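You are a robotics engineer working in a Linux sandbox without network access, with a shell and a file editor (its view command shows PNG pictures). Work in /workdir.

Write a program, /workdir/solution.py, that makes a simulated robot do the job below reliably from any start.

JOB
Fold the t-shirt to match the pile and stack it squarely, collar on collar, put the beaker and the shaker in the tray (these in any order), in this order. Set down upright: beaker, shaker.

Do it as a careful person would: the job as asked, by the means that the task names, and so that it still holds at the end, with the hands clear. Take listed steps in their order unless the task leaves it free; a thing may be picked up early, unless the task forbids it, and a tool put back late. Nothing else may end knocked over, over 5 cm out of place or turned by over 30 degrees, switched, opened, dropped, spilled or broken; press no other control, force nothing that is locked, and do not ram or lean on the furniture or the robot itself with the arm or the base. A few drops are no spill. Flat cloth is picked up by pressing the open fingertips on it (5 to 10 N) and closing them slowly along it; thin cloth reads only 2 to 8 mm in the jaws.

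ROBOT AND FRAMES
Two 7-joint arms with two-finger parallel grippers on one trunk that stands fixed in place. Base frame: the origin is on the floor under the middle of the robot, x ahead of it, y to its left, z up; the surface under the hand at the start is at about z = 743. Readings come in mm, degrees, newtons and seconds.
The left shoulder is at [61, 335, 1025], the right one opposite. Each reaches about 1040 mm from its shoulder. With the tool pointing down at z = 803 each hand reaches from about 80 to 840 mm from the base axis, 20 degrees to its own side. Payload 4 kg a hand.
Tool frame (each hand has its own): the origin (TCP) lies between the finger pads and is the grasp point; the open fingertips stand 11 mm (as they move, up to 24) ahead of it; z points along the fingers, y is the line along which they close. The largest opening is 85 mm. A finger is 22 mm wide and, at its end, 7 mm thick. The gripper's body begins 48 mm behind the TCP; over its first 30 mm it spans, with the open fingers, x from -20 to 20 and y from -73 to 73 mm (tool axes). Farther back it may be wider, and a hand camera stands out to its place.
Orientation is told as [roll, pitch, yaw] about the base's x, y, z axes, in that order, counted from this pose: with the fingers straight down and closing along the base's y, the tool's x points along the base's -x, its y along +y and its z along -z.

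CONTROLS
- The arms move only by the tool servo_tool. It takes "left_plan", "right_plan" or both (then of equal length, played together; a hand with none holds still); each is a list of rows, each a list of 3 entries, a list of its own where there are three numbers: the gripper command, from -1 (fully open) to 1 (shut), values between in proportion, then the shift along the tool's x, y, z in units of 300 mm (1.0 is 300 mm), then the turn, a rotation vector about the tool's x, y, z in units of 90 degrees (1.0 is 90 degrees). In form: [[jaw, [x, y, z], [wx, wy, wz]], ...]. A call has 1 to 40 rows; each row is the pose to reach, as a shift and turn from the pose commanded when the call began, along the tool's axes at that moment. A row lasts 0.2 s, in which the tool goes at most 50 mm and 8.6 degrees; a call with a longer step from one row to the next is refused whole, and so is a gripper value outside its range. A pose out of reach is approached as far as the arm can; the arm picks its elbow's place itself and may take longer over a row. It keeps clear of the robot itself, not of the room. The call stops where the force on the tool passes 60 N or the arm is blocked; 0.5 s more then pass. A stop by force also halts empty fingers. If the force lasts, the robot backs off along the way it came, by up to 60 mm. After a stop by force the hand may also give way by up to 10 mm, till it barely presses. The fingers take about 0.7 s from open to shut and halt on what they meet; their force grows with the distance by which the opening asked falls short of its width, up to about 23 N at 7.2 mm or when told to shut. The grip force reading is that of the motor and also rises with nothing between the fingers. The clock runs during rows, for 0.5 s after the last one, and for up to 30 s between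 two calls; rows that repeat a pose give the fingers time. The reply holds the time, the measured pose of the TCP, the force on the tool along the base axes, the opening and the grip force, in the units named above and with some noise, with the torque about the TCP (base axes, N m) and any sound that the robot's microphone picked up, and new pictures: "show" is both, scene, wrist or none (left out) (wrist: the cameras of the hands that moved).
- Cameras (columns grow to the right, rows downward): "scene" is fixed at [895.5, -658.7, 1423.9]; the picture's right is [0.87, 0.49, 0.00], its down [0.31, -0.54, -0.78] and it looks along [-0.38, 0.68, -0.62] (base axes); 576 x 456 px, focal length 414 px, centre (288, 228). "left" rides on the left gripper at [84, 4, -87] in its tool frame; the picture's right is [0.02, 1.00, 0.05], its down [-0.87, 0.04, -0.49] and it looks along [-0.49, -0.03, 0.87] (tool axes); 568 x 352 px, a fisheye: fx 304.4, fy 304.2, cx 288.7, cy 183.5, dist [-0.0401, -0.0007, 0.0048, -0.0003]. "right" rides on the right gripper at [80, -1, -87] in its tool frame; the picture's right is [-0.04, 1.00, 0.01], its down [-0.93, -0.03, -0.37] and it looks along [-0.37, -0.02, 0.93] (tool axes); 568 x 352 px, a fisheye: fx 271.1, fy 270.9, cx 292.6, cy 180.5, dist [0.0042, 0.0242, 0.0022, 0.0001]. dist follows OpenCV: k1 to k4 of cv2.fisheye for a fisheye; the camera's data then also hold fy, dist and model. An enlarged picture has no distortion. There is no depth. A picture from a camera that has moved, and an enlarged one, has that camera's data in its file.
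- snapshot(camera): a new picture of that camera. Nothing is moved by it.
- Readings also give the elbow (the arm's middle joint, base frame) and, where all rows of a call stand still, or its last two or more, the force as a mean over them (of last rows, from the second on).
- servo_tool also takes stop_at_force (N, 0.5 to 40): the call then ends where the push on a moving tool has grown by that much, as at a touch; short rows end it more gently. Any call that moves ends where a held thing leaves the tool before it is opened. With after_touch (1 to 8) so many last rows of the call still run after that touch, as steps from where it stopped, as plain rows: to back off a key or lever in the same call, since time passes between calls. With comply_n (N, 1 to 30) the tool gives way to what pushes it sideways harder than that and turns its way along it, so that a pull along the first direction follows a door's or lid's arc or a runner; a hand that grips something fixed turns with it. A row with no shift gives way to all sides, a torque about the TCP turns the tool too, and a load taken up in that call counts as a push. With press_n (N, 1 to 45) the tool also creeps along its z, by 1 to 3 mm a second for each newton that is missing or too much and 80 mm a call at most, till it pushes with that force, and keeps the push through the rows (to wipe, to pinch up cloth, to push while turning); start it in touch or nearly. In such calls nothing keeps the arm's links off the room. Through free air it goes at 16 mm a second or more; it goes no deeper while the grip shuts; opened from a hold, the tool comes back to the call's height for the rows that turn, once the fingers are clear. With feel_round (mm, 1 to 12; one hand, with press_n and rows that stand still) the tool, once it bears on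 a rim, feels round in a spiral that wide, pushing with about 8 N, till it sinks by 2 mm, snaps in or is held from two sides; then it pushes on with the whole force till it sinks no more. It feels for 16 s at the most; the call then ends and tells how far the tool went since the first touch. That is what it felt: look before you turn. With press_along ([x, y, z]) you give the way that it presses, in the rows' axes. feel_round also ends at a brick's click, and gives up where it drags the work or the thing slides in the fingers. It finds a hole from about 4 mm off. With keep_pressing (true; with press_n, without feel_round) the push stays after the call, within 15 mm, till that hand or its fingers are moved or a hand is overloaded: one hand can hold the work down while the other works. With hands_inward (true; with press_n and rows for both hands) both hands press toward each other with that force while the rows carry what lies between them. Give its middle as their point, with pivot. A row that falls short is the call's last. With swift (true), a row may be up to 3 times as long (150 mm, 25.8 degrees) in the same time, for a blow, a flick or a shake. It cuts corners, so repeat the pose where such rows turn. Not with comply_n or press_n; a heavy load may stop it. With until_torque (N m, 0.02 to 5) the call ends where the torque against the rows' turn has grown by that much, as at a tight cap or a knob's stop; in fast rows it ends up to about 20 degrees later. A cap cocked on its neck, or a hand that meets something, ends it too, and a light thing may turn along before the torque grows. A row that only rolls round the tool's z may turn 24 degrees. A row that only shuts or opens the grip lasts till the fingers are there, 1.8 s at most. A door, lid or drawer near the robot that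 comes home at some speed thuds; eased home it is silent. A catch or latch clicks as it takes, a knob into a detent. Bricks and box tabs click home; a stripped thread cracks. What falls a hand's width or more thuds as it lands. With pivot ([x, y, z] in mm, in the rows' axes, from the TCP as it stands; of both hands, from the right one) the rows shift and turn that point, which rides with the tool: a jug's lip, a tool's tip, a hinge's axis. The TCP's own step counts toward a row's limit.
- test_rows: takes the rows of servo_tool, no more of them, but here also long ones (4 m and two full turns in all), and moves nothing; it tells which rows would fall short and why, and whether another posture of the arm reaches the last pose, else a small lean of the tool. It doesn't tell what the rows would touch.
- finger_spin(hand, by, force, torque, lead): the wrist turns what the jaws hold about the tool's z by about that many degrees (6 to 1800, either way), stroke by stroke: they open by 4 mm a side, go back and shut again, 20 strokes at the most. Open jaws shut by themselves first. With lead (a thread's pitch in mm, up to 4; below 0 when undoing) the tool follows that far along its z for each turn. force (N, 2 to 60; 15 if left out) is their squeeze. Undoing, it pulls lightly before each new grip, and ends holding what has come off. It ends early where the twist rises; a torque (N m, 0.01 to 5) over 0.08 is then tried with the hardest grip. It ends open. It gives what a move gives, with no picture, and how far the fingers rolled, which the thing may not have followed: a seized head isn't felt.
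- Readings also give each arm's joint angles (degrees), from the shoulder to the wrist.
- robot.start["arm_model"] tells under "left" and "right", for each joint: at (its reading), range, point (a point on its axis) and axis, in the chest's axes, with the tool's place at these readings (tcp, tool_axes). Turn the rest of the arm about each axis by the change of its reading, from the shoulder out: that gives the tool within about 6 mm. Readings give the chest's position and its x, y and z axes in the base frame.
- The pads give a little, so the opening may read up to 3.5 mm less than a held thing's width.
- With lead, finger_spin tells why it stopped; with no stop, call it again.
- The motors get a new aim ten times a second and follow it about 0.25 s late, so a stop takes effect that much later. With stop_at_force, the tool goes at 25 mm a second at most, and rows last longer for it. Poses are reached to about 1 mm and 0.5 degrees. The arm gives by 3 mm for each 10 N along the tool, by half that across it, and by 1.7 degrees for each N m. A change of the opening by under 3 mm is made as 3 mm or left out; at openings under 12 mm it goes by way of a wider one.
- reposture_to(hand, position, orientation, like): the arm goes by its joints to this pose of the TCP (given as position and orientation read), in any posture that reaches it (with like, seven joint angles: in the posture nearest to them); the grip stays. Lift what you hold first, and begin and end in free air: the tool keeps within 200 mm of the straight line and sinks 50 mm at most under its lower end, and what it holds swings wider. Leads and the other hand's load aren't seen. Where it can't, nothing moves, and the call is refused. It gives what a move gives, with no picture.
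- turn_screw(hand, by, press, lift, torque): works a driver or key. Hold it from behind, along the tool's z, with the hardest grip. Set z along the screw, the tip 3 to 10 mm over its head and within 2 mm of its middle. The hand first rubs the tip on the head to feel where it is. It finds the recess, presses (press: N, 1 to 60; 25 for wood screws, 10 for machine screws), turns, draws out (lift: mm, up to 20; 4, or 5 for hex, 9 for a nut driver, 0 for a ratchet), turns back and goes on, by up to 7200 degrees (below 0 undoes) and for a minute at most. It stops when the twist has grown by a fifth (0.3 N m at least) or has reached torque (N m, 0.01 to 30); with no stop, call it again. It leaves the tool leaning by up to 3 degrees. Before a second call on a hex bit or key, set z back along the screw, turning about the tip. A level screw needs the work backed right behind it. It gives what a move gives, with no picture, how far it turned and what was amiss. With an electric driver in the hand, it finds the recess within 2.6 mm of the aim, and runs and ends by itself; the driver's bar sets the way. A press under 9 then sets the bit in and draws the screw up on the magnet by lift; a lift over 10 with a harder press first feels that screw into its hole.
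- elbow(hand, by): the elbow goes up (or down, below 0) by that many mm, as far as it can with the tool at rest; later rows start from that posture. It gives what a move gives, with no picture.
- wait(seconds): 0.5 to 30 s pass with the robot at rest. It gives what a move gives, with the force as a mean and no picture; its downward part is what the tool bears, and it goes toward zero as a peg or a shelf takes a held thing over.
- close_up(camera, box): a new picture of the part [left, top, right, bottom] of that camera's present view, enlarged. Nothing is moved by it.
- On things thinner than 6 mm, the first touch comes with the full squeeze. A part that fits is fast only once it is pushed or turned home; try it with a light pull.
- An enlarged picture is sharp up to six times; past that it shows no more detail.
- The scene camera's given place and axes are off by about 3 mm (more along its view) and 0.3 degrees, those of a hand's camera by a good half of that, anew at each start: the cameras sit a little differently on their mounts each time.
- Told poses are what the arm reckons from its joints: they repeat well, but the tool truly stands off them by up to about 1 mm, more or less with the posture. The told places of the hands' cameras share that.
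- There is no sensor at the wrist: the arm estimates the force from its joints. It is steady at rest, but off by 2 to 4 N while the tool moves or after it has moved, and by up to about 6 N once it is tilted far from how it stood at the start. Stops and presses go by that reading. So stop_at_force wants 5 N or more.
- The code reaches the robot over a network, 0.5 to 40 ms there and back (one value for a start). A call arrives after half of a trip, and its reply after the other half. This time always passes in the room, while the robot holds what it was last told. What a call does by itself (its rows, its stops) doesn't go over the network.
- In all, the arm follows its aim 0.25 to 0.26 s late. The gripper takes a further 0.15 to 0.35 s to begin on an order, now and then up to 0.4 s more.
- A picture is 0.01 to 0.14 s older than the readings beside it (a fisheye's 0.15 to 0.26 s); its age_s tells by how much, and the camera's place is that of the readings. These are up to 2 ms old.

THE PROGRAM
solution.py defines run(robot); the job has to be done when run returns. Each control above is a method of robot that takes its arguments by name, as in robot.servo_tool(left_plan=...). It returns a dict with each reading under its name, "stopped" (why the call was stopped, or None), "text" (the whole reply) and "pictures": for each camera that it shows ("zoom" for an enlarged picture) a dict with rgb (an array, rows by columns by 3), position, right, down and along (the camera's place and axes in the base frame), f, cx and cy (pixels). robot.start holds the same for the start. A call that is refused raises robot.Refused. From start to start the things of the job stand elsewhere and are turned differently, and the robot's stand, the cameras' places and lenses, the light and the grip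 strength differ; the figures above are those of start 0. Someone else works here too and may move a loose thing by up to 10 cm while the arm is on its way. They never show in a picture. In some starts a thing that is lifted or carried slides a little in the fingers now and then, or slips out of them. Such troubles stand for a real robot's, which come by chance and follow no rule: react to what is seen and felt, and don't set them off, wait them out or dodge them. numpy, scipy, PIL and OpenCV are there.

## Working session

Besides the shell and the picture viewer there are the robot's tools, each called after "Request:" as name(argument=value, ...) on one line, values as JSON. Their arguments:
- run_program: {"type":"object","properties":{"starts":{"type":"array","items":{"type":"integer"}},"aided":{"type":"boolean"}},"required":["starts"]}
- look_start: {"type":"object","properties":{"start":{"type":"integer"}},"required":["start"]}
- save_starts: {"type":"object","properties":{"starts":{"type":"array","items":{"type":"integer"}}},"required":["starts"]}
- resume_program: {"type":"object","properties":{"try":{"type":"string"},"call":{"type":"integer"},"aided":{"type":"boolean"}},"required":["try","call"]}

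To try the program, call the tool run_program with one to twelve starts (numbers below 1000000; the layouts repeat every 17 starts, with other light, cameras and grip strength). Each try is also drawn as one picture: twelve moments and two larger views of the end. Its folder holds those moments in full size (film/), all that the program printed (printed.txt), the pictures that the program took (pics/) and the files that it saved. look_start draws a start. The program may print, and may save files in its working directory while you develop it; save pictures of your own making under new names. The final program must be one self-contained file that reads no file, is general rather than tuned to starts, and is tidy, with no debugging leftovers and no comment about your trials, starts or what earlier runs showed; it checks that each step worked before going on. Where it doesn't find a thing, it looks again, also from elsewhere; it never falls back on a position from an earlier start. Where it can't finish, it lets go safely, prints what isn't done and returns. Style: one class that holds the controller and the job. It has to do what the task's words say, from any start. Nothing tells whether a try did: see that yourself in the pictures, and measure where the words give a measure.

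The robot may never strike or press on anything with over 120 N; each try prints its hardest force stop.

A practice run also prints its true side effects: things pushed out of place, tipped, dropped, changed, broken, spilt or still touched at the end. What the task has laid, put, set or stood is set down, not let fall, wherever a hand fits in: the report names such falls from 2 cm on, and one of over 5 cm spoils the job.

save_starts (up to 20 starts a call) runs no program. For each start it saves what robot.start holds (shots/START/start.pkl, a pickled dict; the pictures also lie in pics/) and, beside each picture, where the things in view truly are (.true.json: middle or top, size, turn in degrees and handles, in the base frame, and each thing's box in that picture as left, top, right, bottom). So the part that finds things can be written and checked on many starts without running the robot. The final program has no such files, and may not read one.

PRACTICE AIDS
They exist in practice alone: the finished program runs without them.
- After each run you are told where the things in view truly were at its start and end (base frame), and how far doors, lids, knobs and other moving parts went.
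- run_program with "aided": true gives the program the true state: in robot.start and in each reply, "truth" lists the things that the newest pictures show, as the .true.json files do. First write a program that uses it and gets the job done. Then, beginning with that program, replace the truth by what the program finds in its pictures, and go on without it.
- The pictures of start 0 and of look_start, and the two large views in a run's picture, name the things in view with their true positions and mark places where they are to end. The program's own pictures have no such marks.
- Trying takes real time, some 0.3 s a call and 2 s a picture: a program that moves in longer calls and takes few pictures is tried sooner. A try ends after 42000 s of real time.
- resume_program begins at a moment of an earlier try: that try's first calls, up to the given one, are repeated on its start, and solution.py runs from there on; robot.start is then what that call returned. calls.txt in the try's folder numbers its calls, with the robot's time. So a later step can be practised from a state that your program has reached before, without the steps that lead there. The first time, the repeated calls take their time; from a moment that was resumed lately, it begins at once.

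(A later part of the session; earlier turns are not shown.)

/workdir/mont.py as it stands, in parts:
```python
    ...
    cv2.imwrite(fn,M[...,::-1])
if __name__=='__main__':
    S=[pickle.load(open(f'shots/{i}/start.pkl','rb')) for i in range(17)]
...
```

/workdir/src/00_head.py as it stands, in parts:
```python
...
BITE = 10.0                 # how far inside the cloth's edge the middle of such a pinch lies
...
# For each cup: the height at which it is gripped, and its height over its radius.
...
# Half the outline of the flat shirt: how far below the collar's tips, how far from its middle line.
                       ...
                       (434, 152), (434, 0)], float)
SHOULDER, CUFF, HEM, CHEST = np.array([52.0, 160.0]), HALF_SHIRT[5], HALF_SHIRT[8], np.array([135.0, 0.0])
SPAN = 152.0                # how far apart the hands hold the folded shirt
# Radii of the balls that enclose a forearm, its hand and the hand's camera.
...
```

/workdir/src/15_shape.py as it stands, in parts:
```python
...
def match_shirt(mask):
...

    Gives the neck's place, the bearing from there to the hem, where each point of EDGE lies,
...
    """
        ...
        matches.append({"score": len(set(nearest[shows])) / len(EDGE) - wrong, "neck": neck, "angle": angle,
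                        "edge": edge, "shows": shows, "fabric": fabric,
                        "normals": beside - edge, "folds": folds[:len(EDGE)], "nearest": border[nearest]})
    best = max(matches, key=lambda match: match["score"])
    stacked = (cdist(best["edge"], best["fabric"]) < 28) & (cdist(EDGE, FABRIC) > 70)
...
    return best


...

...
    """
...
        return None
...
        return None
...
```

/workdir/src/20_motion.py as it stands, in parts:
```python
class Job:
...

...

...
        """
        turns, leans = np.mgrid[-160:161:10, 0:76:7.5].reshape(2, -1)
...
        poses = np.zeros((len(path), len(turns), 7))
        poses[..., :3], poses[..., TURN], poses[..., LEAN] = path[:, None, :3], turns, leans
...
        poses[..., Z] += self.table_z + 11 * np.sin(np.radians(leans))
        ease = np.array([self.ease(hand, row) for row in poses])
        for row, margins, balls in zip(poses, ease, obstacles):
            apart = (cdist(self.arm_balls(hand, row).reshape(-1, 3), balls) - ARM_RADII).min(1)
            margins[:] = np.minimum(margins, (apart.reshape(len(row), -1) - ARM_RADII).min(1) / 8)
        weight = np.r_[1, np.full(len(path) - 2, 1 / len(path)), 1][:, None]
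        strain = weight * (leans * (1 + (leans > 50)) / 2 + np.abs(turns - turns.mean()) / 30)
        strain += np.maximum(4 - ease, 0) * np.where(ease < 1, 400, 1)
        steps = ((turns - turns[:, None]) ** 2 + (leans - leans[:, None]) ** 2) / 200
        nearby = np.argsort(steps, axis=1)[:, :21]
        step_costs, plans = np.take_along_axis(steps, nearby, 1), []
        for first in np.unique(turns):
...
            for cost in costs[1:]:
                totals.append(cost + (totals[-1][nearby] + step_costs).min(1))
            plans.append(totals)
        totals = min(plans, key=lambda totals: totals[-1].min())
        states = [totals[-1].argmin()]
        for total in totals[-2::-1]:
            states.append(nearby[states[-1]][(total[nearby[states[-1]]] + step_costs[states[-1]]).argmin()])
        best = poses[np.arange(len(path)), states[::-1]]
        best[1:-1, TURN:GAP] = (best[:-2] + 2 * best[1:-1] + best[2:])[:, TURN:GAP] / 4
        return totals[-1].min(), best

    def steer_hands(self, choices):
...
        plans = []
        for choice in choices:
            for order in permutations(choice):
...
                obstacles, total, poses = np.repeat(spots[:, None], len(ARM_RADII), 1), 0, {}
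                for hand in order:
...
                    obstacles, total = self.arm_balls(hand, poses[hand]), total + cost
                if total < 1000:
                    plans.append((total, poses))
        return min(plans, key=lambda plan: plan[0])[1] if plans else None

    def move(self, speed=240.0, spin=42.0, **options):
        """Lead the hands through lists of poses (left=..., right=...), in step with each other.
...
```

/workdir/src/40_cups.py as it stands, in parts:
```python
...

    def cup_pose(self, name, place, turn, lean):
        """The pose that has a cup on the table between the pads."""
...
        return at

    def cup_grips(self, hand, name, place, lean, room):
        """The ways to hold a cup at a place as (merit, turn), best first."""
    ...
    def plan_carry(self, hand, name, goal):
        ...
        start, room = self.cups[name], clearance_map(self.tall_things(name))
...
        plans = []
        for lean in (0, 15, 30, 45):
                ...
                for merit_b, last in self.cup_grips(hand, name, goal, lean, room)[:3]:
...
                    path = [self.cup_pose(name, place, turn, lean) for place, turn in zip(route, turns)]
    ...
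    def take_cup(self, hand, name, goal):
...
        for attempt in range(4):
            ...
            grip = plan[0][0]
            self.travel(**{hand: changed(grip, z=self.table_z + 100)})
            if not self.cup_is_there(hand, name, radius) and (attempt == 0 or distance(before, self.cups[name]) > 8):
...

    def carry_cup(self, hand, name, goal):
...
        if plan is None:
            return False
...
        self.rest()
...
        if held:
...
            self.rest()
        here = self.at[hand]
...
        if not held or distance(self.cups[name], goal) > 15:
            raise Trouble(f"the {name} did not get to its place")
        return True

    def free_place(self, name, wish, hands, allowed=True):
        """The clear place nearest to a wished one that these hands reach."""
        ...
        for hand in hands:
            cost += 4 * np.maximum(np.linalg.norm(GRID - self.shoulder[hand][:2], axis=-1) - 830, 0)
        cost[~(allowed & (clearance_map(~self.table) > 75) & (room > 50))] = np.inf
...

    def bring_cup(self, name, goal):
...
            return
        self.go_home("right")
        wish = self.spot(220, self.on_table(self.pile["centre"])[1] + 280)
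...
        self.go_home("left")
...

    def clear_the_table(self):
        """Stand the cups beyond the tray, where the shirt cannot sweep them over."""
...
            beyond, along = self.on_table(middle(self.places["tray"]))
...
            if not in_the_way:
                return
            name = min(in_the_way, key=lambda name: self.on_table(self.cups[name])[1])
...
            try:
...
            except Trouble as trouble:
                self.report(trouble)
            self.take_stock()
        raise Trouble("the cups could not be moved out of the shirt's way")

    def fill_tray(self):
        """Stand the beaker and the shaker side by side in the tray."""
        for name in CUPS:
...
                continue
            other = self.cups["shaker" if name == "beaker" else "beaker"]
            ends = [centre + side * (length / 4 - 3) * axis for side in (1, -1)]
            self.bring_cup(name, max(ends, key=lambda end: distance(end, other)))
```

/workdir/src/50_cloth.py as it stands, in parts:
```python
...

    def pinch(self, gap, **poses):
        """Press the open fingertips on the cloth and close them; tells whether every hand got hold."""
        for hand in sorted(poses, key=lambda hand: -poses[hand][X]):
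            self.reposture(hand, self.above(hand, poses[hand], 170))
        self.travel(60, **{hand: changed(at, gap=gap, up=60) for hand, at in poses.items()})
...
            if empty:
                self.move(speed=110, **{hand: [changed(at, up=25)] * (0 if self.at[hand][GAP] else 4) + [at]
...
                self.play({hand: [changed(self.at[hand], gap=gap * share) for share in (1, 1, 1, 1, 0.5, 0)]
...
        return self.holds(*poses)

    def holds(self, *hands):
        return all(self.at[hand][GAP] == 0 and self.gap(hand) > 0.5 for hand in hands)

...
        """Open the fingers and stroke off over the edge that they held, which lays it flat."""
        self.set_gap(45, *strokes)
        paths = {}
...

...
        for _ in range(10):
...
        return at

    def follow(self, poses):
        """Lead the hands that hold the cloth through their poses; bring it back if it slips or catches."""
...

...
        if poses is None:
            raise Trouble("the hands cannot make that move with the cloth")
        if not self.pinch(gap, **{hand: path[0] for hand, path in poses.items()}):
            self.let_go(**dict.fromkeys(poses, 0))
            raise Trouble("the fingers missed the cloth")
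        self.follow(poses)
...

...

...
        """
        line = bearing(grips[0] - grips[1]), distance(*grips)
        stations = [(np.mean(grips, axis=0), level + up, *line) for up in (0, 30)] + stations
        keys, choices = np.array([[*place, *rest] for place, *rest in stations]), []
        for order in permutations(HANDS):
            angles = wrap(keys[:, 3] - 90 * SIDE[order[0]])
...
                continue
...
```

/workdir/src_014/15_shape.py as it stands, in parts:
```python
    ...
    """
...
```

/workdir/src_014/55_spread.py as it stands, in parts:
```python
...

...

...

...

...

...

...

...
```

View /workdir/v/a.png

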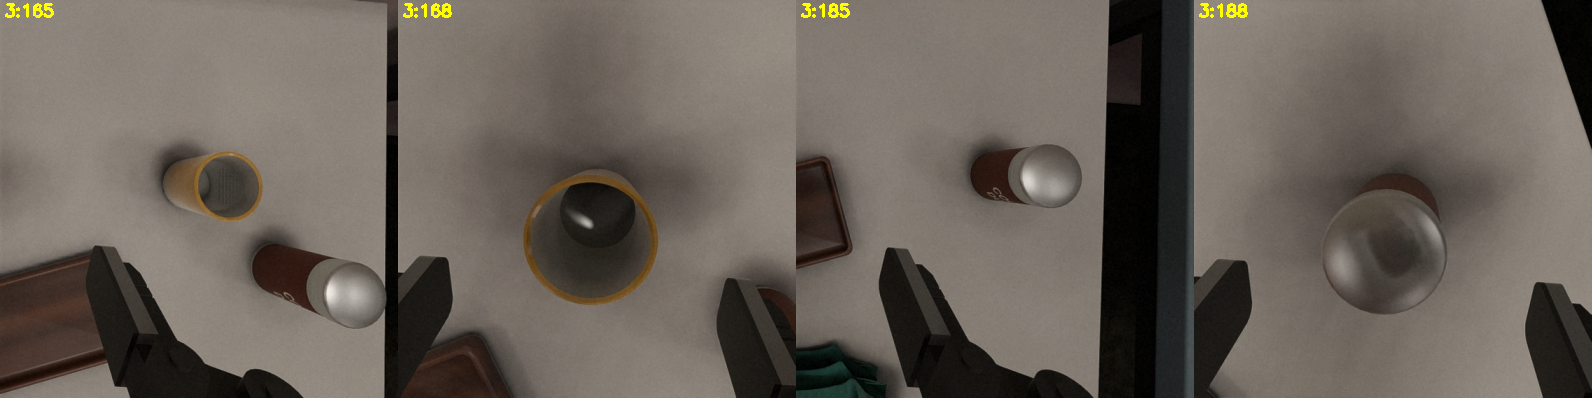

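```bash
cd /workdir && cp -r src src_014
cat > p1.py <<'E'
from ed import *
rep('00','''# For each cup: the height at which it is gripped, and its height over its radius.
CUPS = {"beaker": {"grip": 34.0, "tallness": 2.0}, "shaker": {"grip": 44.0, "tallness": 2.8}}''',
'''PAD = 12.0                  # how far behind the fingertips a cup is held
CUP_LIFT = 36.0             # how high a cup is carried
# For each cup: the height at which it is gripped, and its height over its radius.
CUPS = {"beaker": {"grip": 40.0, "tallness": 2.0}, "shaker": {"grip": 55.0, "tallness": 2.8}}''')
rep('00','np.array([45.0, 150.0])','np.array([52.0, 160.0])')
rep('00','SPAN = 146.0 ','SPAN = 152.0 ')
put('cup_pose','''
    def cup_pose(self, name, place, turn, lean):
        """The pose that has a cup on the table between the pads."""
        at = pose(place, self.table_z + CUPS[name]["grip"], turn, lean, gap=OPEN)
        at[:3] += PAD * tool_axes(at)[:, 2]
        return at
''')
rep('40','''        route = self.low_route(hand, start, goal, room)
        gone = np.r_[0, np.cumsum(np.linalg.norm(np.diff(route, axis=0), axis=1))]
        stops = np.linspace(0, gone[-1], int(gone[-1] / 22) + 2)
        route = np.stack([np.interp(stops, gone, route[:, k]) for k in (0, 1)], -1)
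''','''        route = resample(self.low_route(hand, start, goal, np.minimum(room, clearance_map(self.places["tray"]) + 45)), 22)
''')
rep('40','turns = np.interp(stops, [0.2 * gone[-1], 0.8 * gone[-1]], [first, last])','turns = np.interp(np.linspace(0, 1, len(route)), [0.2, 0.8], [first, last])')
rep('40','''        """Grip a cup; returns the planned carry and the cup's width in the jaws."""''','''        """Grip a cup; returns the planned carry, or None if this hand cannot make it."""''')
rep('40','''                raise Trouble(f"the {hand} hand cannot carry the {name}")''','''                return None''')
rep('40','z=self.table_z + 95','z=self.table_z + 100')
put('carry_cup','''
    def carry_cup(self, hand, name, goal):
        """Pick up a cup, carry it low over the table and stand it at the goal; False if this hand cannot."""
        plan = self.take_cup(hand, name, goal)
        if plan is None:
            return False
        (path, free), width = plan, self.gap(hand)
        floor, hover = path[-1][Z], changed(path[-1], gap=0, up=CUP_LIFT)
        path = [changed(at, gap=0, up=CUP_LIFT if free else 125) for at in path]
        for speed, part in ((60, path[:1]), (115, [*path[1:], hover])):
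            if self.gap(hand) > width - 15:
                self.move(speed=speed, **{hand: part})
        self.rest()
        held = self.gap(hand) > width - 15
        if held:
            self.move(speed=12, stop_at_force=6, **{hand: changed(self.at[hand], z=floor - 10)})
            self.move(**{hand: [changed(self.at[hand], gap=gap) for gap in np.linspace(width - 4, min(width + 20, OPEN), 5)]})
            self.rest()
        here = self.at[hand]
        self.cups[name] = (here[:3] - PAD * tool_axes(here)[:, 2])[:2]
        self.move(speed=100, **{hand: [changed(here, up=40), self.above(hand, here, 150)]})
        if not held or distance(self.cups[name], goal) > 15:
            raise Trouble(f"the {name} did not get to its place")
        return True
''')
rep('40','axis=-1) - 790, 0)','axis=-1) - 830, 0)')
put('bring_cup','''
    def bring_cup(self, name, goal):
        """Stand a cup at a goal on the right, if need be passing it from hand to hand by way of the table."""
        if self.plan_carry("right", name, goal) and self.carry_cup("right", name, goal):
            return
        self.go_home("right")
        wish = self.spot(220, self.on_table(self.pile["centre"])[1] + 280)
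        passed = self.carry_cup("left", name, self.free_place(name, wish, HANDS))
        self.go_home("left")
        if not (passed and self.carry_cup("right", name, goal)):
            raise Trouble(f"no hand can carry the {name}")
''')
put('clear_the_table','''
    def clear_the_table(self):
        """Stand the cups beyond the tray, where the shirt cannot sweep them over."""
        for _ in range(7):
            beyond, along = self.on_table(middle(self.places["tray"]))
            in_the_way = [name for name in CUPS if self.on_table(self.cups[name])[1] > self.lane()[0] - 45]
            if not in_the_way:
                return
            name = min(in_the_way, key=lambda name: self.on_table(self.cups[name])[1])
            wish = self.spot(beyond + 130, along + 145 - 125 * len(in_the_way))
            try:
                self.bring_cup(name, self.free_place(name, wish, ["right"],
                                                     self.on_table(GRID)[..., 1] < self.lane()[0] - 85))
            except Trouble as trouble:
                self.report(trouble)
            self.take_stock()
        raise Trouble("the cups could not be moved out of the shirt's way")
''')
put('fill_tray','''
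    def fill_tray(self):
        """Stand the beaker and the shaker side by side in the tray."""
        for name in CUPS:
            centre, axis, length, width = self.find_tray()
            if (np.abs(turned(self.cups[name] - centre, -bearing(axis))) < (length / 2 - 20, width / 2 - 20)).all():
                continue
            other = self.cups["shaker" if name == "beaker" else "beaker"]
            ends = [centre + side * (length / 4 - 3) * axis for side in (1, -1)]
            self.bring_cup(name, max(ends, key=lambda end: distance(end, other)))
''')
# ---- steering
put('steer','''
    def steer(self, hand, path, obstacles):
        """Cost and poses of leading pinched cloth along rows of x, y, height, edge and side.

        Edge is the bearing of the held edge, and side goes from 1 to -1 where the cloth is turned
        over. The hand closes about across that edge, turns with it so as not to twist it, leans as
        little as it can and keeps clear of the other arm's balls.
        """
        turns, leans = np.mgrid[-160:161:10, 0:76:7.5].reshape(2, -1)
        turns += 10 * round(self.azimuth(hand, path[0]) / 10) + wrap(path[0, 3], 10)
        poses = np.zeros((len(path), len(turns), 7))
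        poses[..., :3], poses[..., TURN], poses[..., LEAN] = path[:, None, :3], turns, leans
        poses[..., :2] += (heading(turns) * np.minimum(leans / 4, 5)).T
        poses[..., Z] += self.table_z + 11 * np.sin(np.radians(leans))
        ease = np.array([self.ease(hand, row) for row in poses])
        for row, margins, balls in zip(poses, ease, obstacles):
            apart = (cdist(self.arm_balls(hand, row).reshape(-1, 3), balls) - ARM_RADII).min(1)
            margins[:] = np.minimum(margins, (apart.reshape(len(row), -1) - ARM_RADII).min(1) / 8)
        weight = np.r_[1, np.full(len(path) - 2, 1 / len(path)), 1][:, None]
        strain = weight * (leans * (1 + (leans > 50)) / 2 + np.abs(turns - turns.mean()) / 30)
        strain += np.maximum(4 - ease, 0) * np.where(ease < 1, 400, 1)
        steps = ((turns - turns[:, None]) ** 2 + (leans - leans[:, None]) ** 2) / 200
        nearby = np.argsort(steps, axis=1)[:, :21]
        step_costs, plans = np.take_along_axis(steps, nearby, 1), []
        for first in np.unique(turns):
            askew = wrap(first - path[0, 3], 180)
            wanted = first + path[:, 3:4] - path[0, 3] + askew * (path[:, 4:] - 1)
            costs = strain + weight * (turns - wanted) ** 2 / 60
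            totals = [np.where(turns == first, costs[0], np.inf) + askew ** 2 / 60]
            for cost in costs[1:]:
                totals.append(cost + (totals[-1][nearby] + step_costs).min(1))
            plans.append(totals)
        totals = min(plans, key=lambda totals: totals[-1].min())
        states = [totals[-1].argmin()]
        for total in totals[-2::-1]:
            states.append(nearby[states[-1]][(total[nearby[states[-1]]] + step_costs[states[-1]]).argmin()])
        best = poses[np.arange(len(path)), states[::-1]]
        best[1:-1, TURN:GAP] = (best[:-2] + 2 * best[1:-1] + best[2:])[:, TURN:GAP] / 4
        return totals[-1].min(), best
''')
put('steer_hands','''
    def steer_hands(self, choices):
        """The poses for the cheapest of several choices of a path per hand, or None."""
        plans = []
        for choice in choices:
            for order in permutations(choice):
                other, count = OTHER[order[0]], len(choice[order[0]])
                spots = choice[other][:, :3] + [0, 0, self.table_z + 90] if other in choice else np.zeros((count, 3))
                obstacles, total, poses = np.repeat(spots[:, None], len(ARM_RADII), 1), 0, {}
                for hand in order:
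                    cost, poses[hand] = self.steer(hand, choice[hand], obstacles)
                    obstacles, total = self.arm_balls(hand, poses[hand]), total + cost
                if total < 1000:
                    plans.append((total, poses))
        return min(plans, key=lambda plan: plan[0])[1] if plans else None
''')
put('pinch','''
    def pinch(self, gap, **poses):
        """Press the open fingertips on the cloth and close them; tells whether every hand got hold."""
        for hand in sorted(poses, key=lambda hand: -poses[hand][X]):
            self.reposture(hand, self.above(hand, poses[hand], 170))
        self.travel(60, **{hand: changed(at, gap=gap, up=60) for hand, at in poses.items()})
        for gap, push in ((gap, 8), (gap + 14, 11)):
            empty = {hand: changed(at, gap=gap, up=7) for hand, at in poses.items() if not self.holds(hand)}
            if empty:
                self.move(speed=110, **{hand: [changed(at, up=25)] * (self.at[hand][GAP] == 0) * 4 + [at]
                                        for hand, at in empty.items()})
                self.play({hand: [changed(self.at[hand], gap=gap * share) for share in (1, 1, 1, 1, 0.5, 0)]
                           for hand in empty}, press_n=push)
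            for hand in empty:
                self.at[hand][:3] += 0.3 * push * tool_axes(self.at[hand])[:, 2]  # the arm's give
        return self.holds(*poses)
'''.replace('* (self.at[hand][GAP] == 0) * 4','* (0 if self.at[hand][GAP] else 4)'))
put('let_go','''
    def let_go(self, rise=2.0, **strokes):
        """Open the fingers and stroke off over the edge that they held, which lays it flat."""
        self.set_gap(45, *strokes)
        paths = {}
        for hand, stroke in strokes.items():
            end = changed(self.at[hand], self.at[hand][:2] + stroke, up=rise)
            paths[hand] = [self.reaching(hand, end), self.above(hand, self.reaching(hand, changed(end, up=55)), 0)]
        self.move(speed=150, **paths)

    def reaching(self, hand, at):
        """The pose with its fingers tipped away from the shoulder as far as the arm's stretch demands."""
        way = heading(self.azimuth(hand, at) - at[TURN])
        for _ in range(10):
            if self.joints_for(hand, at)[1] < 12:
                at = at + [0, 0, 1.4 * abs(way[1]), 0, *(3 * way), 0]
        return at
''')
put('carry_cloth','''
    def carry_cloth(self, poses, stroke, gap=PINCH, rise=2.0, spread=0.0):
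        """Pinch the cloth at the first poses, lead it through the others and stroke off, onward and apart."""
        if poses is None:
            raise Trouble("the hands cannot make that move with the cloth")
        if not self.pinch(gap, **{hand: path[0] for hand, path in poses.items()}):
            self.let_go(**dict.fromkeys(poses, 0))
            raise Trouble("the fingers missed the cloth")
        self.follow(poses)
        between = np.mean([path[-1, :2] for path in poses.values()], axis=0)
        self.let_go(rise, **{hand: stroke + spread * unit(path[-1, :2] - between) for hand, path in poses.items()})
''')
put('swings','''
    def swings(self, grips, facings, stations, final_facings, level=0.0):
        """Choices for carrying two places of an edge through stations of middle, height, bearing and width.

        The facings are the edge's outward normals at those places, at the start and at the end.
        """
        line = bearing(grips[0] - grips[1]), distance(*grips)
        stations = [(np.mean(grips, axis=0), level + up, *line) for up in (0, 30)] + stations
        keys, choices = np.array([[*place, *rest] for place, *rest in stations]), []
        for order in permutations(HANDS):
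            angles = wrap(keys[:, 3] - 90 * SIDE[order[0]])
            if np.abs(angles).max() > 120:
                continue
            rows, choice = resample(np.c_[keys[:, :3], angles, keys[:, 4]], 40), {}
            arm, progress = heading(rows[:, 3] + 90).T * rows[:, 4:] / 2, np.linspace(0, 1, len(rows))
            for hand, *ends in zip(order, facings, final_facings):
                slants = np.array([bearing(facing) for facing in ends]) - angles[[0, -1]]
                side = np.sign(np.prod(np.cos(np.radians(slants))))
                choice[hand] = np.c_[rows[:, :2] + SIDE[hand] * arm, rows[:, 2],
                                     rows[:, 3] + 90 + np.interp(progress, [0.1, 0.7], wrap(slants, 180)),
                                     np.interp(progress, [0.1, 0.9], [1, side])]
            choices.append(choice)
        return choices
''')
# ---- shape
rep('15','''    best["free"] = best["shows"] & ~stacked.any(1)
''','''    best["free"] = ~stacked.any(1)
''')
rep('15','''    which of them show in the outline and which of those have no other part on or under them.''','''    which of them show in the outline and which have no other part on or under them.''')
rep('15','''"fabric": fabric, "apart": apart,''','''"fabric": fabric,''')
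open('src/15_shape.py','a').write('''def edge_point(shirt, match, wish):
    """Where a point of the flat shirt's edge lies, found along the outline from a part that was recognised.

    Gives its index in EDGE, its place and the outward normal there, or None if it does not lie free.
    """
    key = int(np.linalg.norm(EDGE - wish, axis=1).argmin())
    firm = np.all([np.roll(match["shows"], shift) for shift in range(-2, 3)], axis=0)
    steps = np.where(firm, wrap(key - np.arange(len(EDGE)), len(EDGE)), np.inf)
    anchor = np.abs(steps).argmin()
    if match["score"] < 0.3 or abs(steps[anchor]) > 24 or not match["free"][key]:
        return None
    border, normals = ring(ndimage.gaussian_filter1d(shirt["outline"], 2, axis=0, mode="wrap"), 8)
    index = np.linalg.norm(border - match["nearest"][anchor], axis=1).argmin()
    near = (index + int(steps[anchor]) * (-1) ** match["folds"][anchor] + np.arange(-2, 3)) % len(border)
    normal = normals[near].mean(0)
    if distance(border[near[2]], match["edge"][key]) > 50 or normal @ match["normals"][key] < 0.6:
        return None
    return key, border[near[2]], unit(normal)


''')
E
python p1.py && cat > mt.py <<'E'
from off import *
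def draw(f,size=300):
    d=np.load(f); m=d['mask']; b=match_shirt(m); sh=dict(mask=m,outline=outline(m),printed=d['printed'])
    im=np.ascontiguousarray(cv2.imread(f.replace('see','map').replace('.npz','.jpg'))[::-1,::-1,::-1])
    px=lambda p:tuple(int(c) for c in np.rint(to_cells(p))[::-1])
    for p,s,fr in zip(b['edge'],b['shows'],b['free']):
        cv2.circle(im,px(p),1,(255,160,0) if not fr else (0,255,0) if s else (0,0,0),-1)
    for W in ([SHOULDER,(36,135),(24,110)],[HEM-(0,20),HEM-(0,45),HEM-(0,70)]):
        for side in (1,-1):
            for w in W:
                g=edge_point(sh,b,np.array(w)*(1,side))
                if g: cv2.circle(im,px(g[1]),6,(255,0,0),1); cv2.line(im,px(g[1]),px(g[1]+40*g[2]),(255,0,0),2); break
    im=im[::-1,::-1]; p=np.argwhere(m[::-1,::-1]); c=(p.min(0)+p.max(0))//2
    im=np.pad(im,((size//2,)*2,(size//2,)*2,(0,0)))[c[0]:c[0]+size,c[1]:c[1]+size]
    return im,f.split('start')[1].replace('/see',':')[:-4]+f' s{b["score"]:.2f}'
if __name__=='__main__':
    r=[draw(f) for f in sys.argv[3:]]
    mont([x[0] for x in r],int(sys.argv[1]),'v/a.png',float(sys.argv[2]),[x[1] for x in r])
E
R=runs/014_start; python mt.py 7 0.88 ${R}9/see097.npz ${R}11/see170.npz ${R}4/see121.npz ${R}4/see146.npz ${R}6/see184.npz ${R}6/see209.npz ${R}11/see131.npz ${R}2/see099.npz ${R}2/see123.npz ${R}2/see145.npz ${R}1/see101.npz ${R}6/see172.npz ${R}0/see125.npz ${R}0/see137.npz ${R}3/see111.npz ${R}4/see195.npz ${R}2/see202.npz ${R}11/see194.npz ${R}6/see146.npz ${R}2/see190.npz ${R}9/see123.npz
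```

```text
(no output)
```

View /workdir/v/a.png

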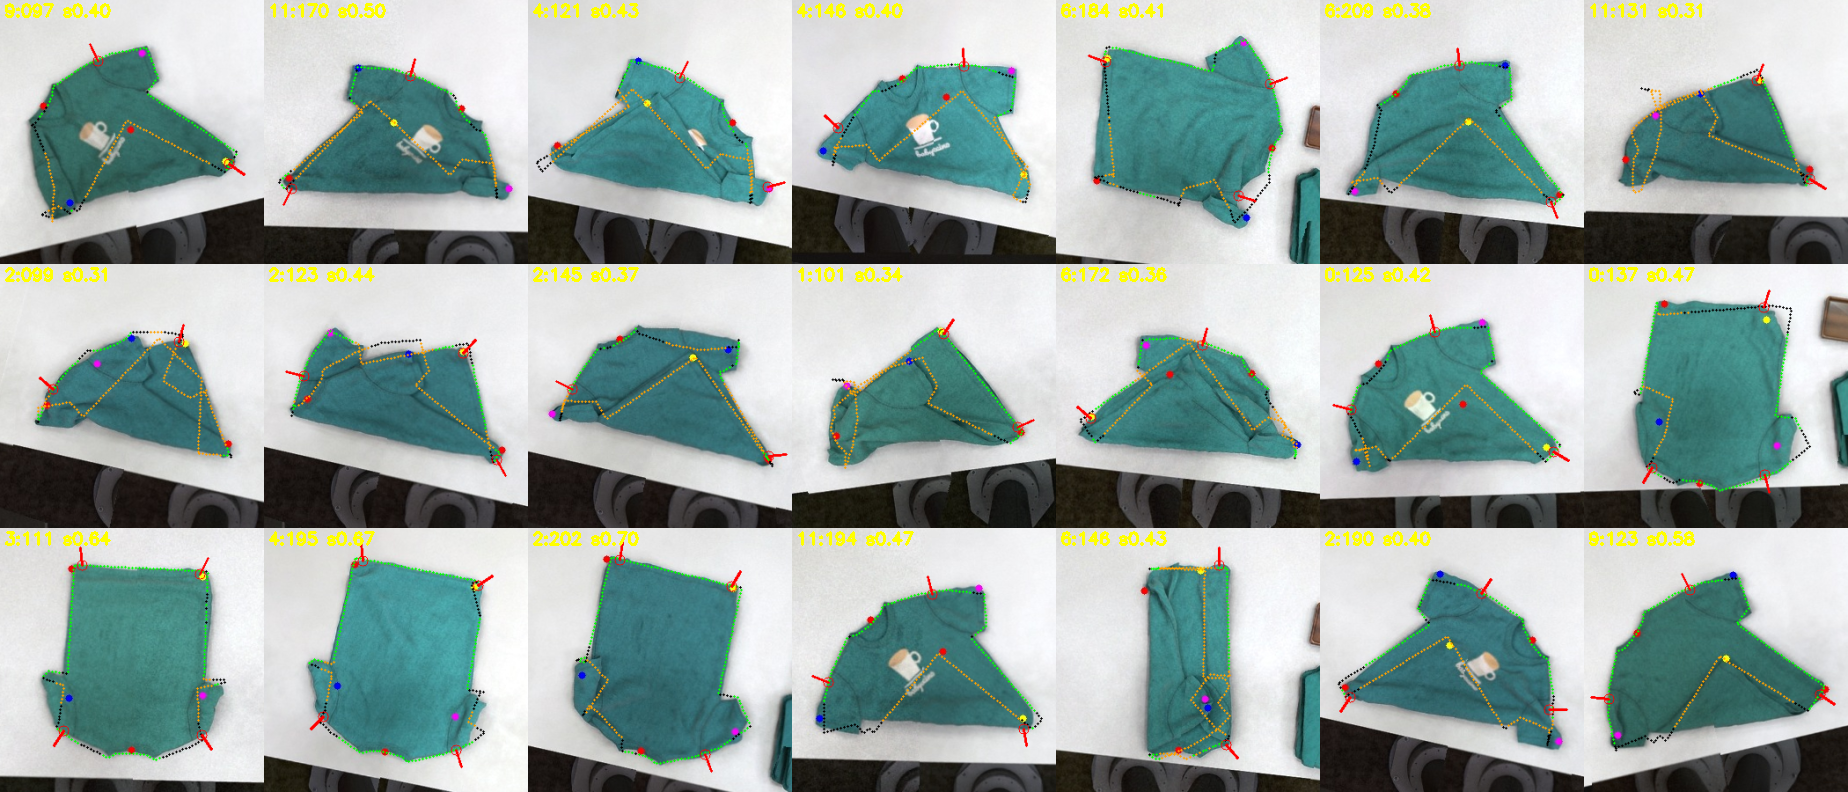

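```bash
cd /workdir && cat > p2.py <<'E'
from ed import *
put('edge_point','''
def edge_point(shirt, match, wish):
    """Where a point of the flat shirt's edge lies, found along the outline from a part that was recognised.

    Gives its index in EDGE, its place, the outward normal there and -1 if that part is turned over,
    else 1; or None if another part of the shirt lies on or under it.
    """
    key = int(np.linalg.norm(EDGE - wish, axis=1).argmin())
    firm = np.all([np.roll(match["shows"], shift) for shift in range(-2, 3)], axis=0)
    steps = np.where(firm, wrap(key - np.arange(len(EDGE)), len(EDGE)), np.inf)
    anchor = np.abs(steps).argmin()
    if match["score"] < 0.3 or abs(steps[anchor]) > 24:
        return None
    side = (-1) ** match["folds"][anchor]
    turn = bearing(match["normals"][anchor]) - side * bearing(EDGE_NORMALS[anchor])
    offset, facing = turned(np.array([EDGE[key] - EDGE[anchor], EDGE_NORMALS[key]]) * [1, side], turn)
    border, normals = ring(ndimage.gaussian_filter1d(shirt["outline"], 1.5, axis=0, mode="wrap"), 8)
    index = np.linalg.norm(border - match["edge"][anchor], axis=1).argmin()
    near = (index + int(steps[anchor]) * side + np.arange(-2, 3)) % len(border)
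    place, normal = border[near[2]], normals[near].mean(0)
    stacked = FABRIC[np.linalg.norm(match["fabric"] - place, axis=1) < 26]
    if (distance(place, match["edge"][anchor] + offset) > 60 or normal @ facing < 0.7
            or (np.linalg.norm(stacked - EDGE[key], axis=1) > 110).any()):
        return None
    return key, place, unit(normal), side
''')
rep('15','''    best = max(matches, key=lambda match: match["score"])
    stacked = (cdist(best["edge"], best["fabric"]) < 28) & (cdist(EDGE, FABRIC) > 70)
    best["free"] = ~stacked.any(1)
    return best
''','''    return max(matches, key=lambda match: match["score"])
''')
rep('15','''    Gives the neck's place, the bearing from there to the hem, where each point of EDGE lies,
    which of them show in the outline and which have no other part on or under them.''','''    Gives the neck's place, the bearing from there to the hem, where the points of EDGE and FABRIC
    lie, and of each point of EDGE its normal, how often it is turned over and whether it shows.''')
rep('15',''', "nearest": border[nearest]})''','})')
put('spread','''
    def spread(self):
        """Work the shirt till it lies flat on its front, with its collar toward the robot."""
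        around, held, lays = middle(self.places["shirt"]), [], 0
        for _ in range(16):
            shirt = self.see_shirt(around)
            match = match_shirt(shirt["mask"])
            if self.lies_ready(shirt, match, 16 + 3 * lays):
                return shirt, match
            try:
                around = self.lay_flat(shirt, match)
                lays += around is not None
                if around is None:
                    around, held = self.draw_out(shirt, match, held)
            except Trouble as trouble:
                self.report(trouble)
                around = middle(shirt["mask"])
        raise Trouble("the shirt would not lie flat")
''')
put('lies_ready','''
    def lies_ready(self, shirt, match, slack):
        """Whether the shirt lies on its front in the place for folding, with its outline true within a slack."""
        neck, angle = match["neck"], match["angle"]
        missing = sample(clearance_map(shirt["mask"]), neck + turned(EDGE, angle))
        extra = cKDTree(np.vstack([EDGE, FABRIC])).query(turned(shirt["outline"] - neck, -angle))[0]
        return (missing[np.abs(EDGE[:, 1]) < SHOULDER[1]].max() < slack
                and max(missing.max(), extra.max()) < 1.7 * slack
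                and shirt["printed"].sum() * CELL ** 2 < 600
                and abs(wrap(angle - bearing(self.ahead))) < 20
                and 10 < self.on_table(shirt["outline"])[:, 0].min() < 100)
''')
put('free_point','''
    def free_point(self, shirt, match, wishes, side):
        """The first of several points of the shirt's edge, on one side, that lies free on the table, or None."""
        points = (edge_point(shirt, match, np.multiply(wish, (1, side))) for wish in wishes)
        return next((point for point in points if point and sample(clearance_map(~self.table), point[1]) > 8), None)
''')
put('lay_flat','''
    def lay_flat(self, shirt, match):
        """Lift the shirt by its shoulders, or else its hem, and lay it out; returns where, or None.

        If the arms cannot bring it onto its front at once, it is laid crosswise for a second go.
        """
        chest = np.linalg.norm(FABRIC - CHEST, axis=1) < 40
        face_up = sample(shirt["printed"], match["fabric"][chest]).mean() > 0.12
        for wishes in (np.outer([1, 0.85, 0.7], self.SHOULDER), HEM - [(0, 30), (0, 55)]):
            points = [self.free_point(shirt, match, wishes, side) for side in (1, -1)]
            if None in points:
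                continue
            down = points[0][3] * (-1) ** face_up
            for turn, mirror in ((0, down), (90, down), (90, -down), (0, -down), (180, down), (180, -down)):
                poses, around, trail = self.plan_lay(match, points, bearing(self.ahead) + turn, mirror)
                if poses:
                    onward, apart = (-15, 65) if wishes[0][0] < CUFF[0] else (35, 25)
                    self.carry_cloth(poses, -onward * trail, spread=apart)
                    return around
        return None
''')
put('plan_lay','''
    def plan_lay(self, match, points, angle, mirror):
        """Poses that lift the shirt by two points of its edge and lay it with its hem toward a bearing.

        Also gives the shirt's new middle and the way that it trails from the hands.
        """
        keys, places, normals, _ = map(np.array, zip(*points))
        flat = turned(np.vstack([EDGE[keys] - BITE * EDGE_NORMALS[keys], EDGE]) * [1, mirror], angle)
        beyond, along = self.on_table(flat).T
        flat += (45 - beyond.min()) * self.ahead + max(self.lane()[0] + 20 - along.min(), -along.mean()) * self.along
        end, line = flat[:2].mean(0), flat[0] - flat[1]
        trail = unit(left_of(line)) * np.sign((flat.mean(0) - end) @ left_of(line))
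        length, width = ((flat - end) @ trail).max(), np.linalg.norm(line) - self.SLACK
        start = end + (length + 50) * trail
        over = (match["fabric"].mean(0) + start) / 2 - 100 * self.FLING * trail
        stations = [(over, (0.75 + 0.3 * self.FLING) * length, bearing(places[0] - places[1]), width),
                    (start, length + 35, bearing(line), width), (end, 8, bearing(line), width)]
        facings = turned(EDGE_NORMALS[keys] * [1, mirror], angle)
        poses = self.steer_hands(self.swings(places - BITE * normals, normals, stations, facings))
        if poses and self.FLING:
            turning = np.argmin(np.linalg.norm((poses["left"] + poses["right"])[:, :3] / 2 - [*start, self.table_z + length + 35], axis=1))
            rows = np.arange(len(poses["left"])) - turning
            poses = {hand: path[(rows % 2 == 0) | (np.abs(rows) > 6)] for hand, path in poses.items()}
        return poses, flat.mean(0), trail
''')
put('choose_tip','''
    def choose_tip(self, shirt, match, shunned):
        """A corner of the shirt that lies free, or else a tip of its outline away from the shunned places."""
        border = shirt["outline"][sample(clearance_map(~self.table), shirt["outline"]) > 12]
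        bulk = sample(cv2.GaussianBlur(np.float32(shirt["mask"]), (0, 0), 30 / CELL), border)
        merit = np.linalg.norm(border - middle(shirt["mask"]) + self.chance.normal(0, 15, 2), axis=1) - 600 * bulk
        for place in shunned:
            merit -= 300 * (np.linalg.norm(border - place, axis=1) < 150)
        for wish in (CUFF - 12, HEM - (0, 16)):
            for corner in filter(None, (self.free_point(shirt, match, [wish], side) for side in (1, -1))):
                merit += 600 * (np.linalg.norm(border - corner[1], axis=1) < 25)
        return border[merit.argmax()]
''')
rep('55','''        """Where to pinch a tip of the outline, and the bearing along which to close."""''','''        """Where to pinch a tip of the outline, and the bearing of the edge there."""''')
rep('55','bearing(inward)','bearing(inward) + 90')
put('draw_out','''
    def draw_out(self, shirt, match, shunned):
        """Hang the shirt from a tip and trail it along the table, which brings out its farthest corner.

        Returns where it then lies, and places not to hang it from next: they may hold two layers together.
        """
        first, last = self.lane()
        end = min(last - 70, max(first + 60, -230) + 720)
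        start, end = self.spot(200, max(first + 60, end - 720)), self.spot(200, end)
        grip, edge = self.bite_at(shirt, self.choose_tip(shirt, match, shunned))
        across = edge + wrap(bearing(self.ahead) - edge, 180)
        path = resample([(*grip, 0, edge, 1), (*grip, 60, edge, 1), (*(middle(shirt["mask"]) + start) / 2, 450, across, 1),
                         (*start, 530, across, 1), (*end, 20, across, 1)], 45)
        self.go_home("right")
        poses = self.steer_hands([{"left": path}])
        if poses is None or not self.pinch(PINCH + 4, left=poses["left"][0]):
            self.let_go(left=0)
            return middle(shirt["mask"]), [grip]
        self.follow(poses)
        around = self.open_out(end)
        return around, [self.at[hand][:2] for hand in HANDS[:1 + len(shunned) % 2]]
''')
put('grab_heap','')
rep('55','''[{"right": (np.array([(*grip, up, 0) for up in (0, 30, 60)]), closing)}]''','''[{"right": np.array([(*grip, up, edge, 1) for up in (0, 30, 60)])}]''')
rep('55','grip, closing = self.bite_at(shirt, tail)','grip, edge = self.bite_at(shirt, tail)')
# ---- folds
rep('60','side * (half + 11)','side * (half + 8)')
put('fold_over','''
    def fold_over(self, grips, crease, across):
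        """Pinch one or two places and lead them in an arc over a crease."""
        arc, paths = np.linspace(0, np.pi, 13), []
        for grip in grips:
            arm = (grip - crease) @ across
            heights = 0.85 * abs(arm) * np.abs(np.sin(arc)) ** 1.5 + (6 + abs(arm) * self.WIPE) * arc / np.pi
            paths.append(np.c_[grip + np.outer(arm * (np.cos(arc) - 1), across), heights,
                               np.full(len(arc), bearing(across) + 90), np.cos(arc)])
        poses = self.steer_hands([dict(zip(order, paths)) for order in permutations(HANDS)])
        self.carry_cloth(poses, -45 * np.sign(arm) * across, gap=PINCH + 6, rise=5)
''')
rep('60','(1.6 * BITE, BITE)','(1.4 * BITE, BITE)')
put('end_grips','''
    def end_grips(self, mask, axis, bite):
        """Two places to pinch side by side, that far inside the end of a folded shirt that an axis points from."""
        border = turned(outline(mask), -bearing(axis))
        end = border[np.abs(border[:, 0] - border[:, 0].min() - 50) < 15, 1]
        ends = [(border[np.abs(border[:, 1] - side) < 8, 0], side)
                for side in (end.max() + end.min() + np.array([SPAN, -SPAN])) / 2]
        ends = [(rim[rim < border[:, 0].min() + 50], side) for rim, side in ends]
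        if not all(len(rim) for rim, _ in ends):
            raise Trouble("the folded shirt is too narrow")
        return turned([(np.median(rim) + bite, side) for rim, side in ends], bearing(axis))
''')
put('fold_across','''
    def fold_across(self, shirt, angle):
        """Bring the hem over onto the shoulders; returns the folded shirt, with its axis from collar to fold."""
        centre, axis, length, width = rectangle(shirt["outline"])
        if abs(width - self.pile["width"]) > 22 or length < 0.9 * HEM[0]:
            raise Trouble("the folded sides do not match the pile")
        axis *= np.sign(axis @ heading(angle))
        grips = self.end_grips(shirt["mask"], -axis, 1.4 * BITE)
        way = centre + (self.STAIR + 1.4 * BITE - length / 2) * axis - grips.mean(0)
        arm, line = np.linalg.norm(way) / 2, (bearing(mirrored(grips[0] - grips[1], 0, axis)), distance(*grips))
        stations = [(grips.mean(0) + share * way, height, *line)
                    for share, height in ((0.25, 0.65 * arm), (0.5, 0.85 * arm), (0.75, 0.65 * arm), (1, 20))]
        poses = self.steer_hands(self.swings(grips, [axis] * 2, stations, [-axis] * 2))
        self.carry_cloth(poses, -45 * axis, gap=PINCH + 8, rise=4)
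        folded = self.see_shirt(centre - length / 4 * axis, 220)
        return squared(folded["mask"], bearing(axis))
''')
open('src/15_shape.py','a').write('''def squared(mask, angle):
    """The rectangle of a folded shirt that lies about along a bearing, fitted to its two sides."""
    cells = to_points(np.argwhere(mask))
    for _ in range(3):
        x, y = turned(cells, -angle).T
        inner = np.abs(x - x.mean()) < 0.36 * np.ptp(x)
        angle += np.degrees(np.polyfit(x[inner], y[inner], 1)[0])
    x, y = turned(cells, -angle).T
    return {"centre": turned([(x.max() + x.min()) / 2, y.mean()], angle), "axis": heading(angle), "mask": mask,
            "length": np.ptp(x), "width": np.ptp(y), "fill": len(x) * CELL ** 2 / np.ptp(x) / np.ptp(y)}


''')
put('stack','''
    def stack(self, folded):
        """Lift the folded shirt by its shoulders and hem, and lay it on the pile with its front up."""
        pile, axis, length = self.pile, folded["axis"], folded["length"]
        grips = self.end_grips(folded["mask"], axis, self.DEEP)
        local = turned(grips - folded["centre"], -bearing(axis))
        goals = pile["centre"] + turned(local * [-1, 1], bearing(pile["axis"]))
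        end, hanging = goals.mean(0), length / 2 - local[:, 0].mean()
        top, line = self.pile_height + 16, (bearing(goals[0] - goals[1]), distance(*goals))
        stations = [(grips.mean(0) + share * hanging * axis, height, bearing(grips[0] - grips[1]), line[1])
                    for share, height in ((0.35, 0.65 * hanging), (0.7, top + hanging + 30))]
        stations += [(end - share * hanging * pile["axis"], top + height, *line)
                     for share, height in ((1, hanging + 30), (1, hanging - 10), (0.5, 0.6 * hanging), (0, 0))]
        poses = self.steer_hands(self.swings(grips, [-axis] * 2, stations, [pile["axis"]] * 2))
        self.carry_cloth(poses, 55 * pile["axis"], gap=2 * self.DEEP + 4, rise=6)
''')
put('fold_and_stack','''
    def fold_and_stack(self):
        folded = self.fold_across(*self.fold_sides(*self.spread()))
        if max(abs(folded[size] - self.pile[size]) for size in ("length", "width")) > 24 or folded["fill"] < 0.85:
            raise Trouble("the folded shirt does not match the pile")
        self.go_home("left")
        self.find_pile()
        self.stack(folded)
        self.go_home("left")
        self.see_folded(self.pile["centre"], self.pile_height + 10)
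        del self.places["shirt"]
''')
E
python p2.py && sed -i "s/for p,s,fr in zip(b\['edge'\],b\['shows'\],b\['free'\]):/for p,s,fr in zip(b['edge'],b['shows'],b['folds']==0):/; s/for W in .*/for W in (np.outer([1,.85,.7],SHOULDER),HEM-[(0,30),(0,55)]):/" mt.py
R=runs/014_start; python mt.py 7 0.88 ${R}9/see097.npz ${R}11/see170.npz ${R}4/see121.npz ${R}4/see146.npz ${R}6/see184.npz ${R}6/see209.npz ${R}11/see131.npz ${R}2/see099.npz ${R}2/see123.npz ${R}2/see145.npz ${R}1/see101.npz ${R}6/see172.npz ${R}2/see202.npz ${R}6/see146.npz
cat t6.py; python - <<'E'
from off import *
for f in '0/see149 1/see136 1/see125 3/see111 4/see195 4/see184 6/see114 9/see135 9/see146 11/see218 2/see214'.split():
    d=np.load('runs/014_start'+f+'.npz');m=d['mask'];b=match_shirt(m);neck,angle=b['neck'],b['angle']
    missing = sample(clearance_map(m), neck + turned(EDGE, angle))
    extra = cKDTree(np.vstack([EDGE, FABRIC])).query(turned(outline(m) - neck, -angle))[0]
    print(f,round(b['score'],2),missing[np.abs(EDGE[:, 1]) < SHOULDER[1]].max().round(),missing.max().round(),extra.max().round(),m.sum()*4)
E
```

```text
# dry run of the cloth steps against a fake robot that is always where it is told
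from off import *
class R:
    Refused=Exception
r=R(); r.start=pickle.load(open('shots/3/start.pkl','rb'))
class J(Job):
    TOP=0; SHOULDER=SHOULDER; STROKE=60
    def play(s,rows,**o):
        for h,p in rows.items():
            q=np.vstack([s.at[h],p]); assert np.linalg.norm(np.diff(q[:,:3],axis=0),axis=1).max()<(150 if o.get('swift') else 50)
            e=s.ease(h,np.array(p)).min()
            if e<-3: print('  ease',h,round(e,1),sys._getframe(2).f_code.co_name)
            s.at[h]=p[-1].copy()
    def reposture(s,h,g): s.at[h]=changed(g,gap=s.at[h][GAP])
    def gap(s,h): return 3
    def see_shirt(s,*a,**k):
        f=seq.pop(0); print(f); m=np.load(f'runs/{f[:3]}_start3/see{f[4:]}.npz')['mask']; s.places['shirt']=m
        return dict(mask=m,outline=outline(m),printed=m&(f=='007:151'))
    def find_pile(s): pass
    def see_folded(s,p,l):
        m=(np.abs(GRID-p)<[112,95]).all(-1); return dict(centre=p,axis=heading(0),length=224,width=190,mask=m)
for top in (0,55):
    j=J(r); j.TOP=top; j.origin=np.array([310.,0]); j.ends=[-784,576]; j.table=(GRID[...,0]>310)
    m=(np.abs(GRID-[438,-470])<[112,95]).all(-1); j.places=dict(pile=m,tray=m,shirt=m); j.pile=dict(centre=np.array([438.,-470]),axis=heading(0),length=226,width=188,mask=m); j.pile_height=41
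    seq='007:072 007:099 007:151 013:040 013:051 013:062'.split(); j.fold_and_stack()
0/see149 0.47 32.0 54.0 18.0 129680
1/see136 0.78 12.0 29.0 9.0 140252
1/see125 0.62 14.0 63.0 8.0 133348
3/see111 0.64 13.0 51.0 11.0 135952
4/see195 0.67 17.0 49.0 8.0 134220
4/see184 0.58 23.0 23.0 32.0 141588
6/see114 0.62 46.0 46.0 15.0 135652
9/see135 0.88 12.0 12.0 15.0 143024
9/see146 0.85 12.0 13.0 13.0 144364
11/see218 0.83 15.0 34.0 8.0 141364
2/see214 0.6 20.0 38.0 8.0 136280
```

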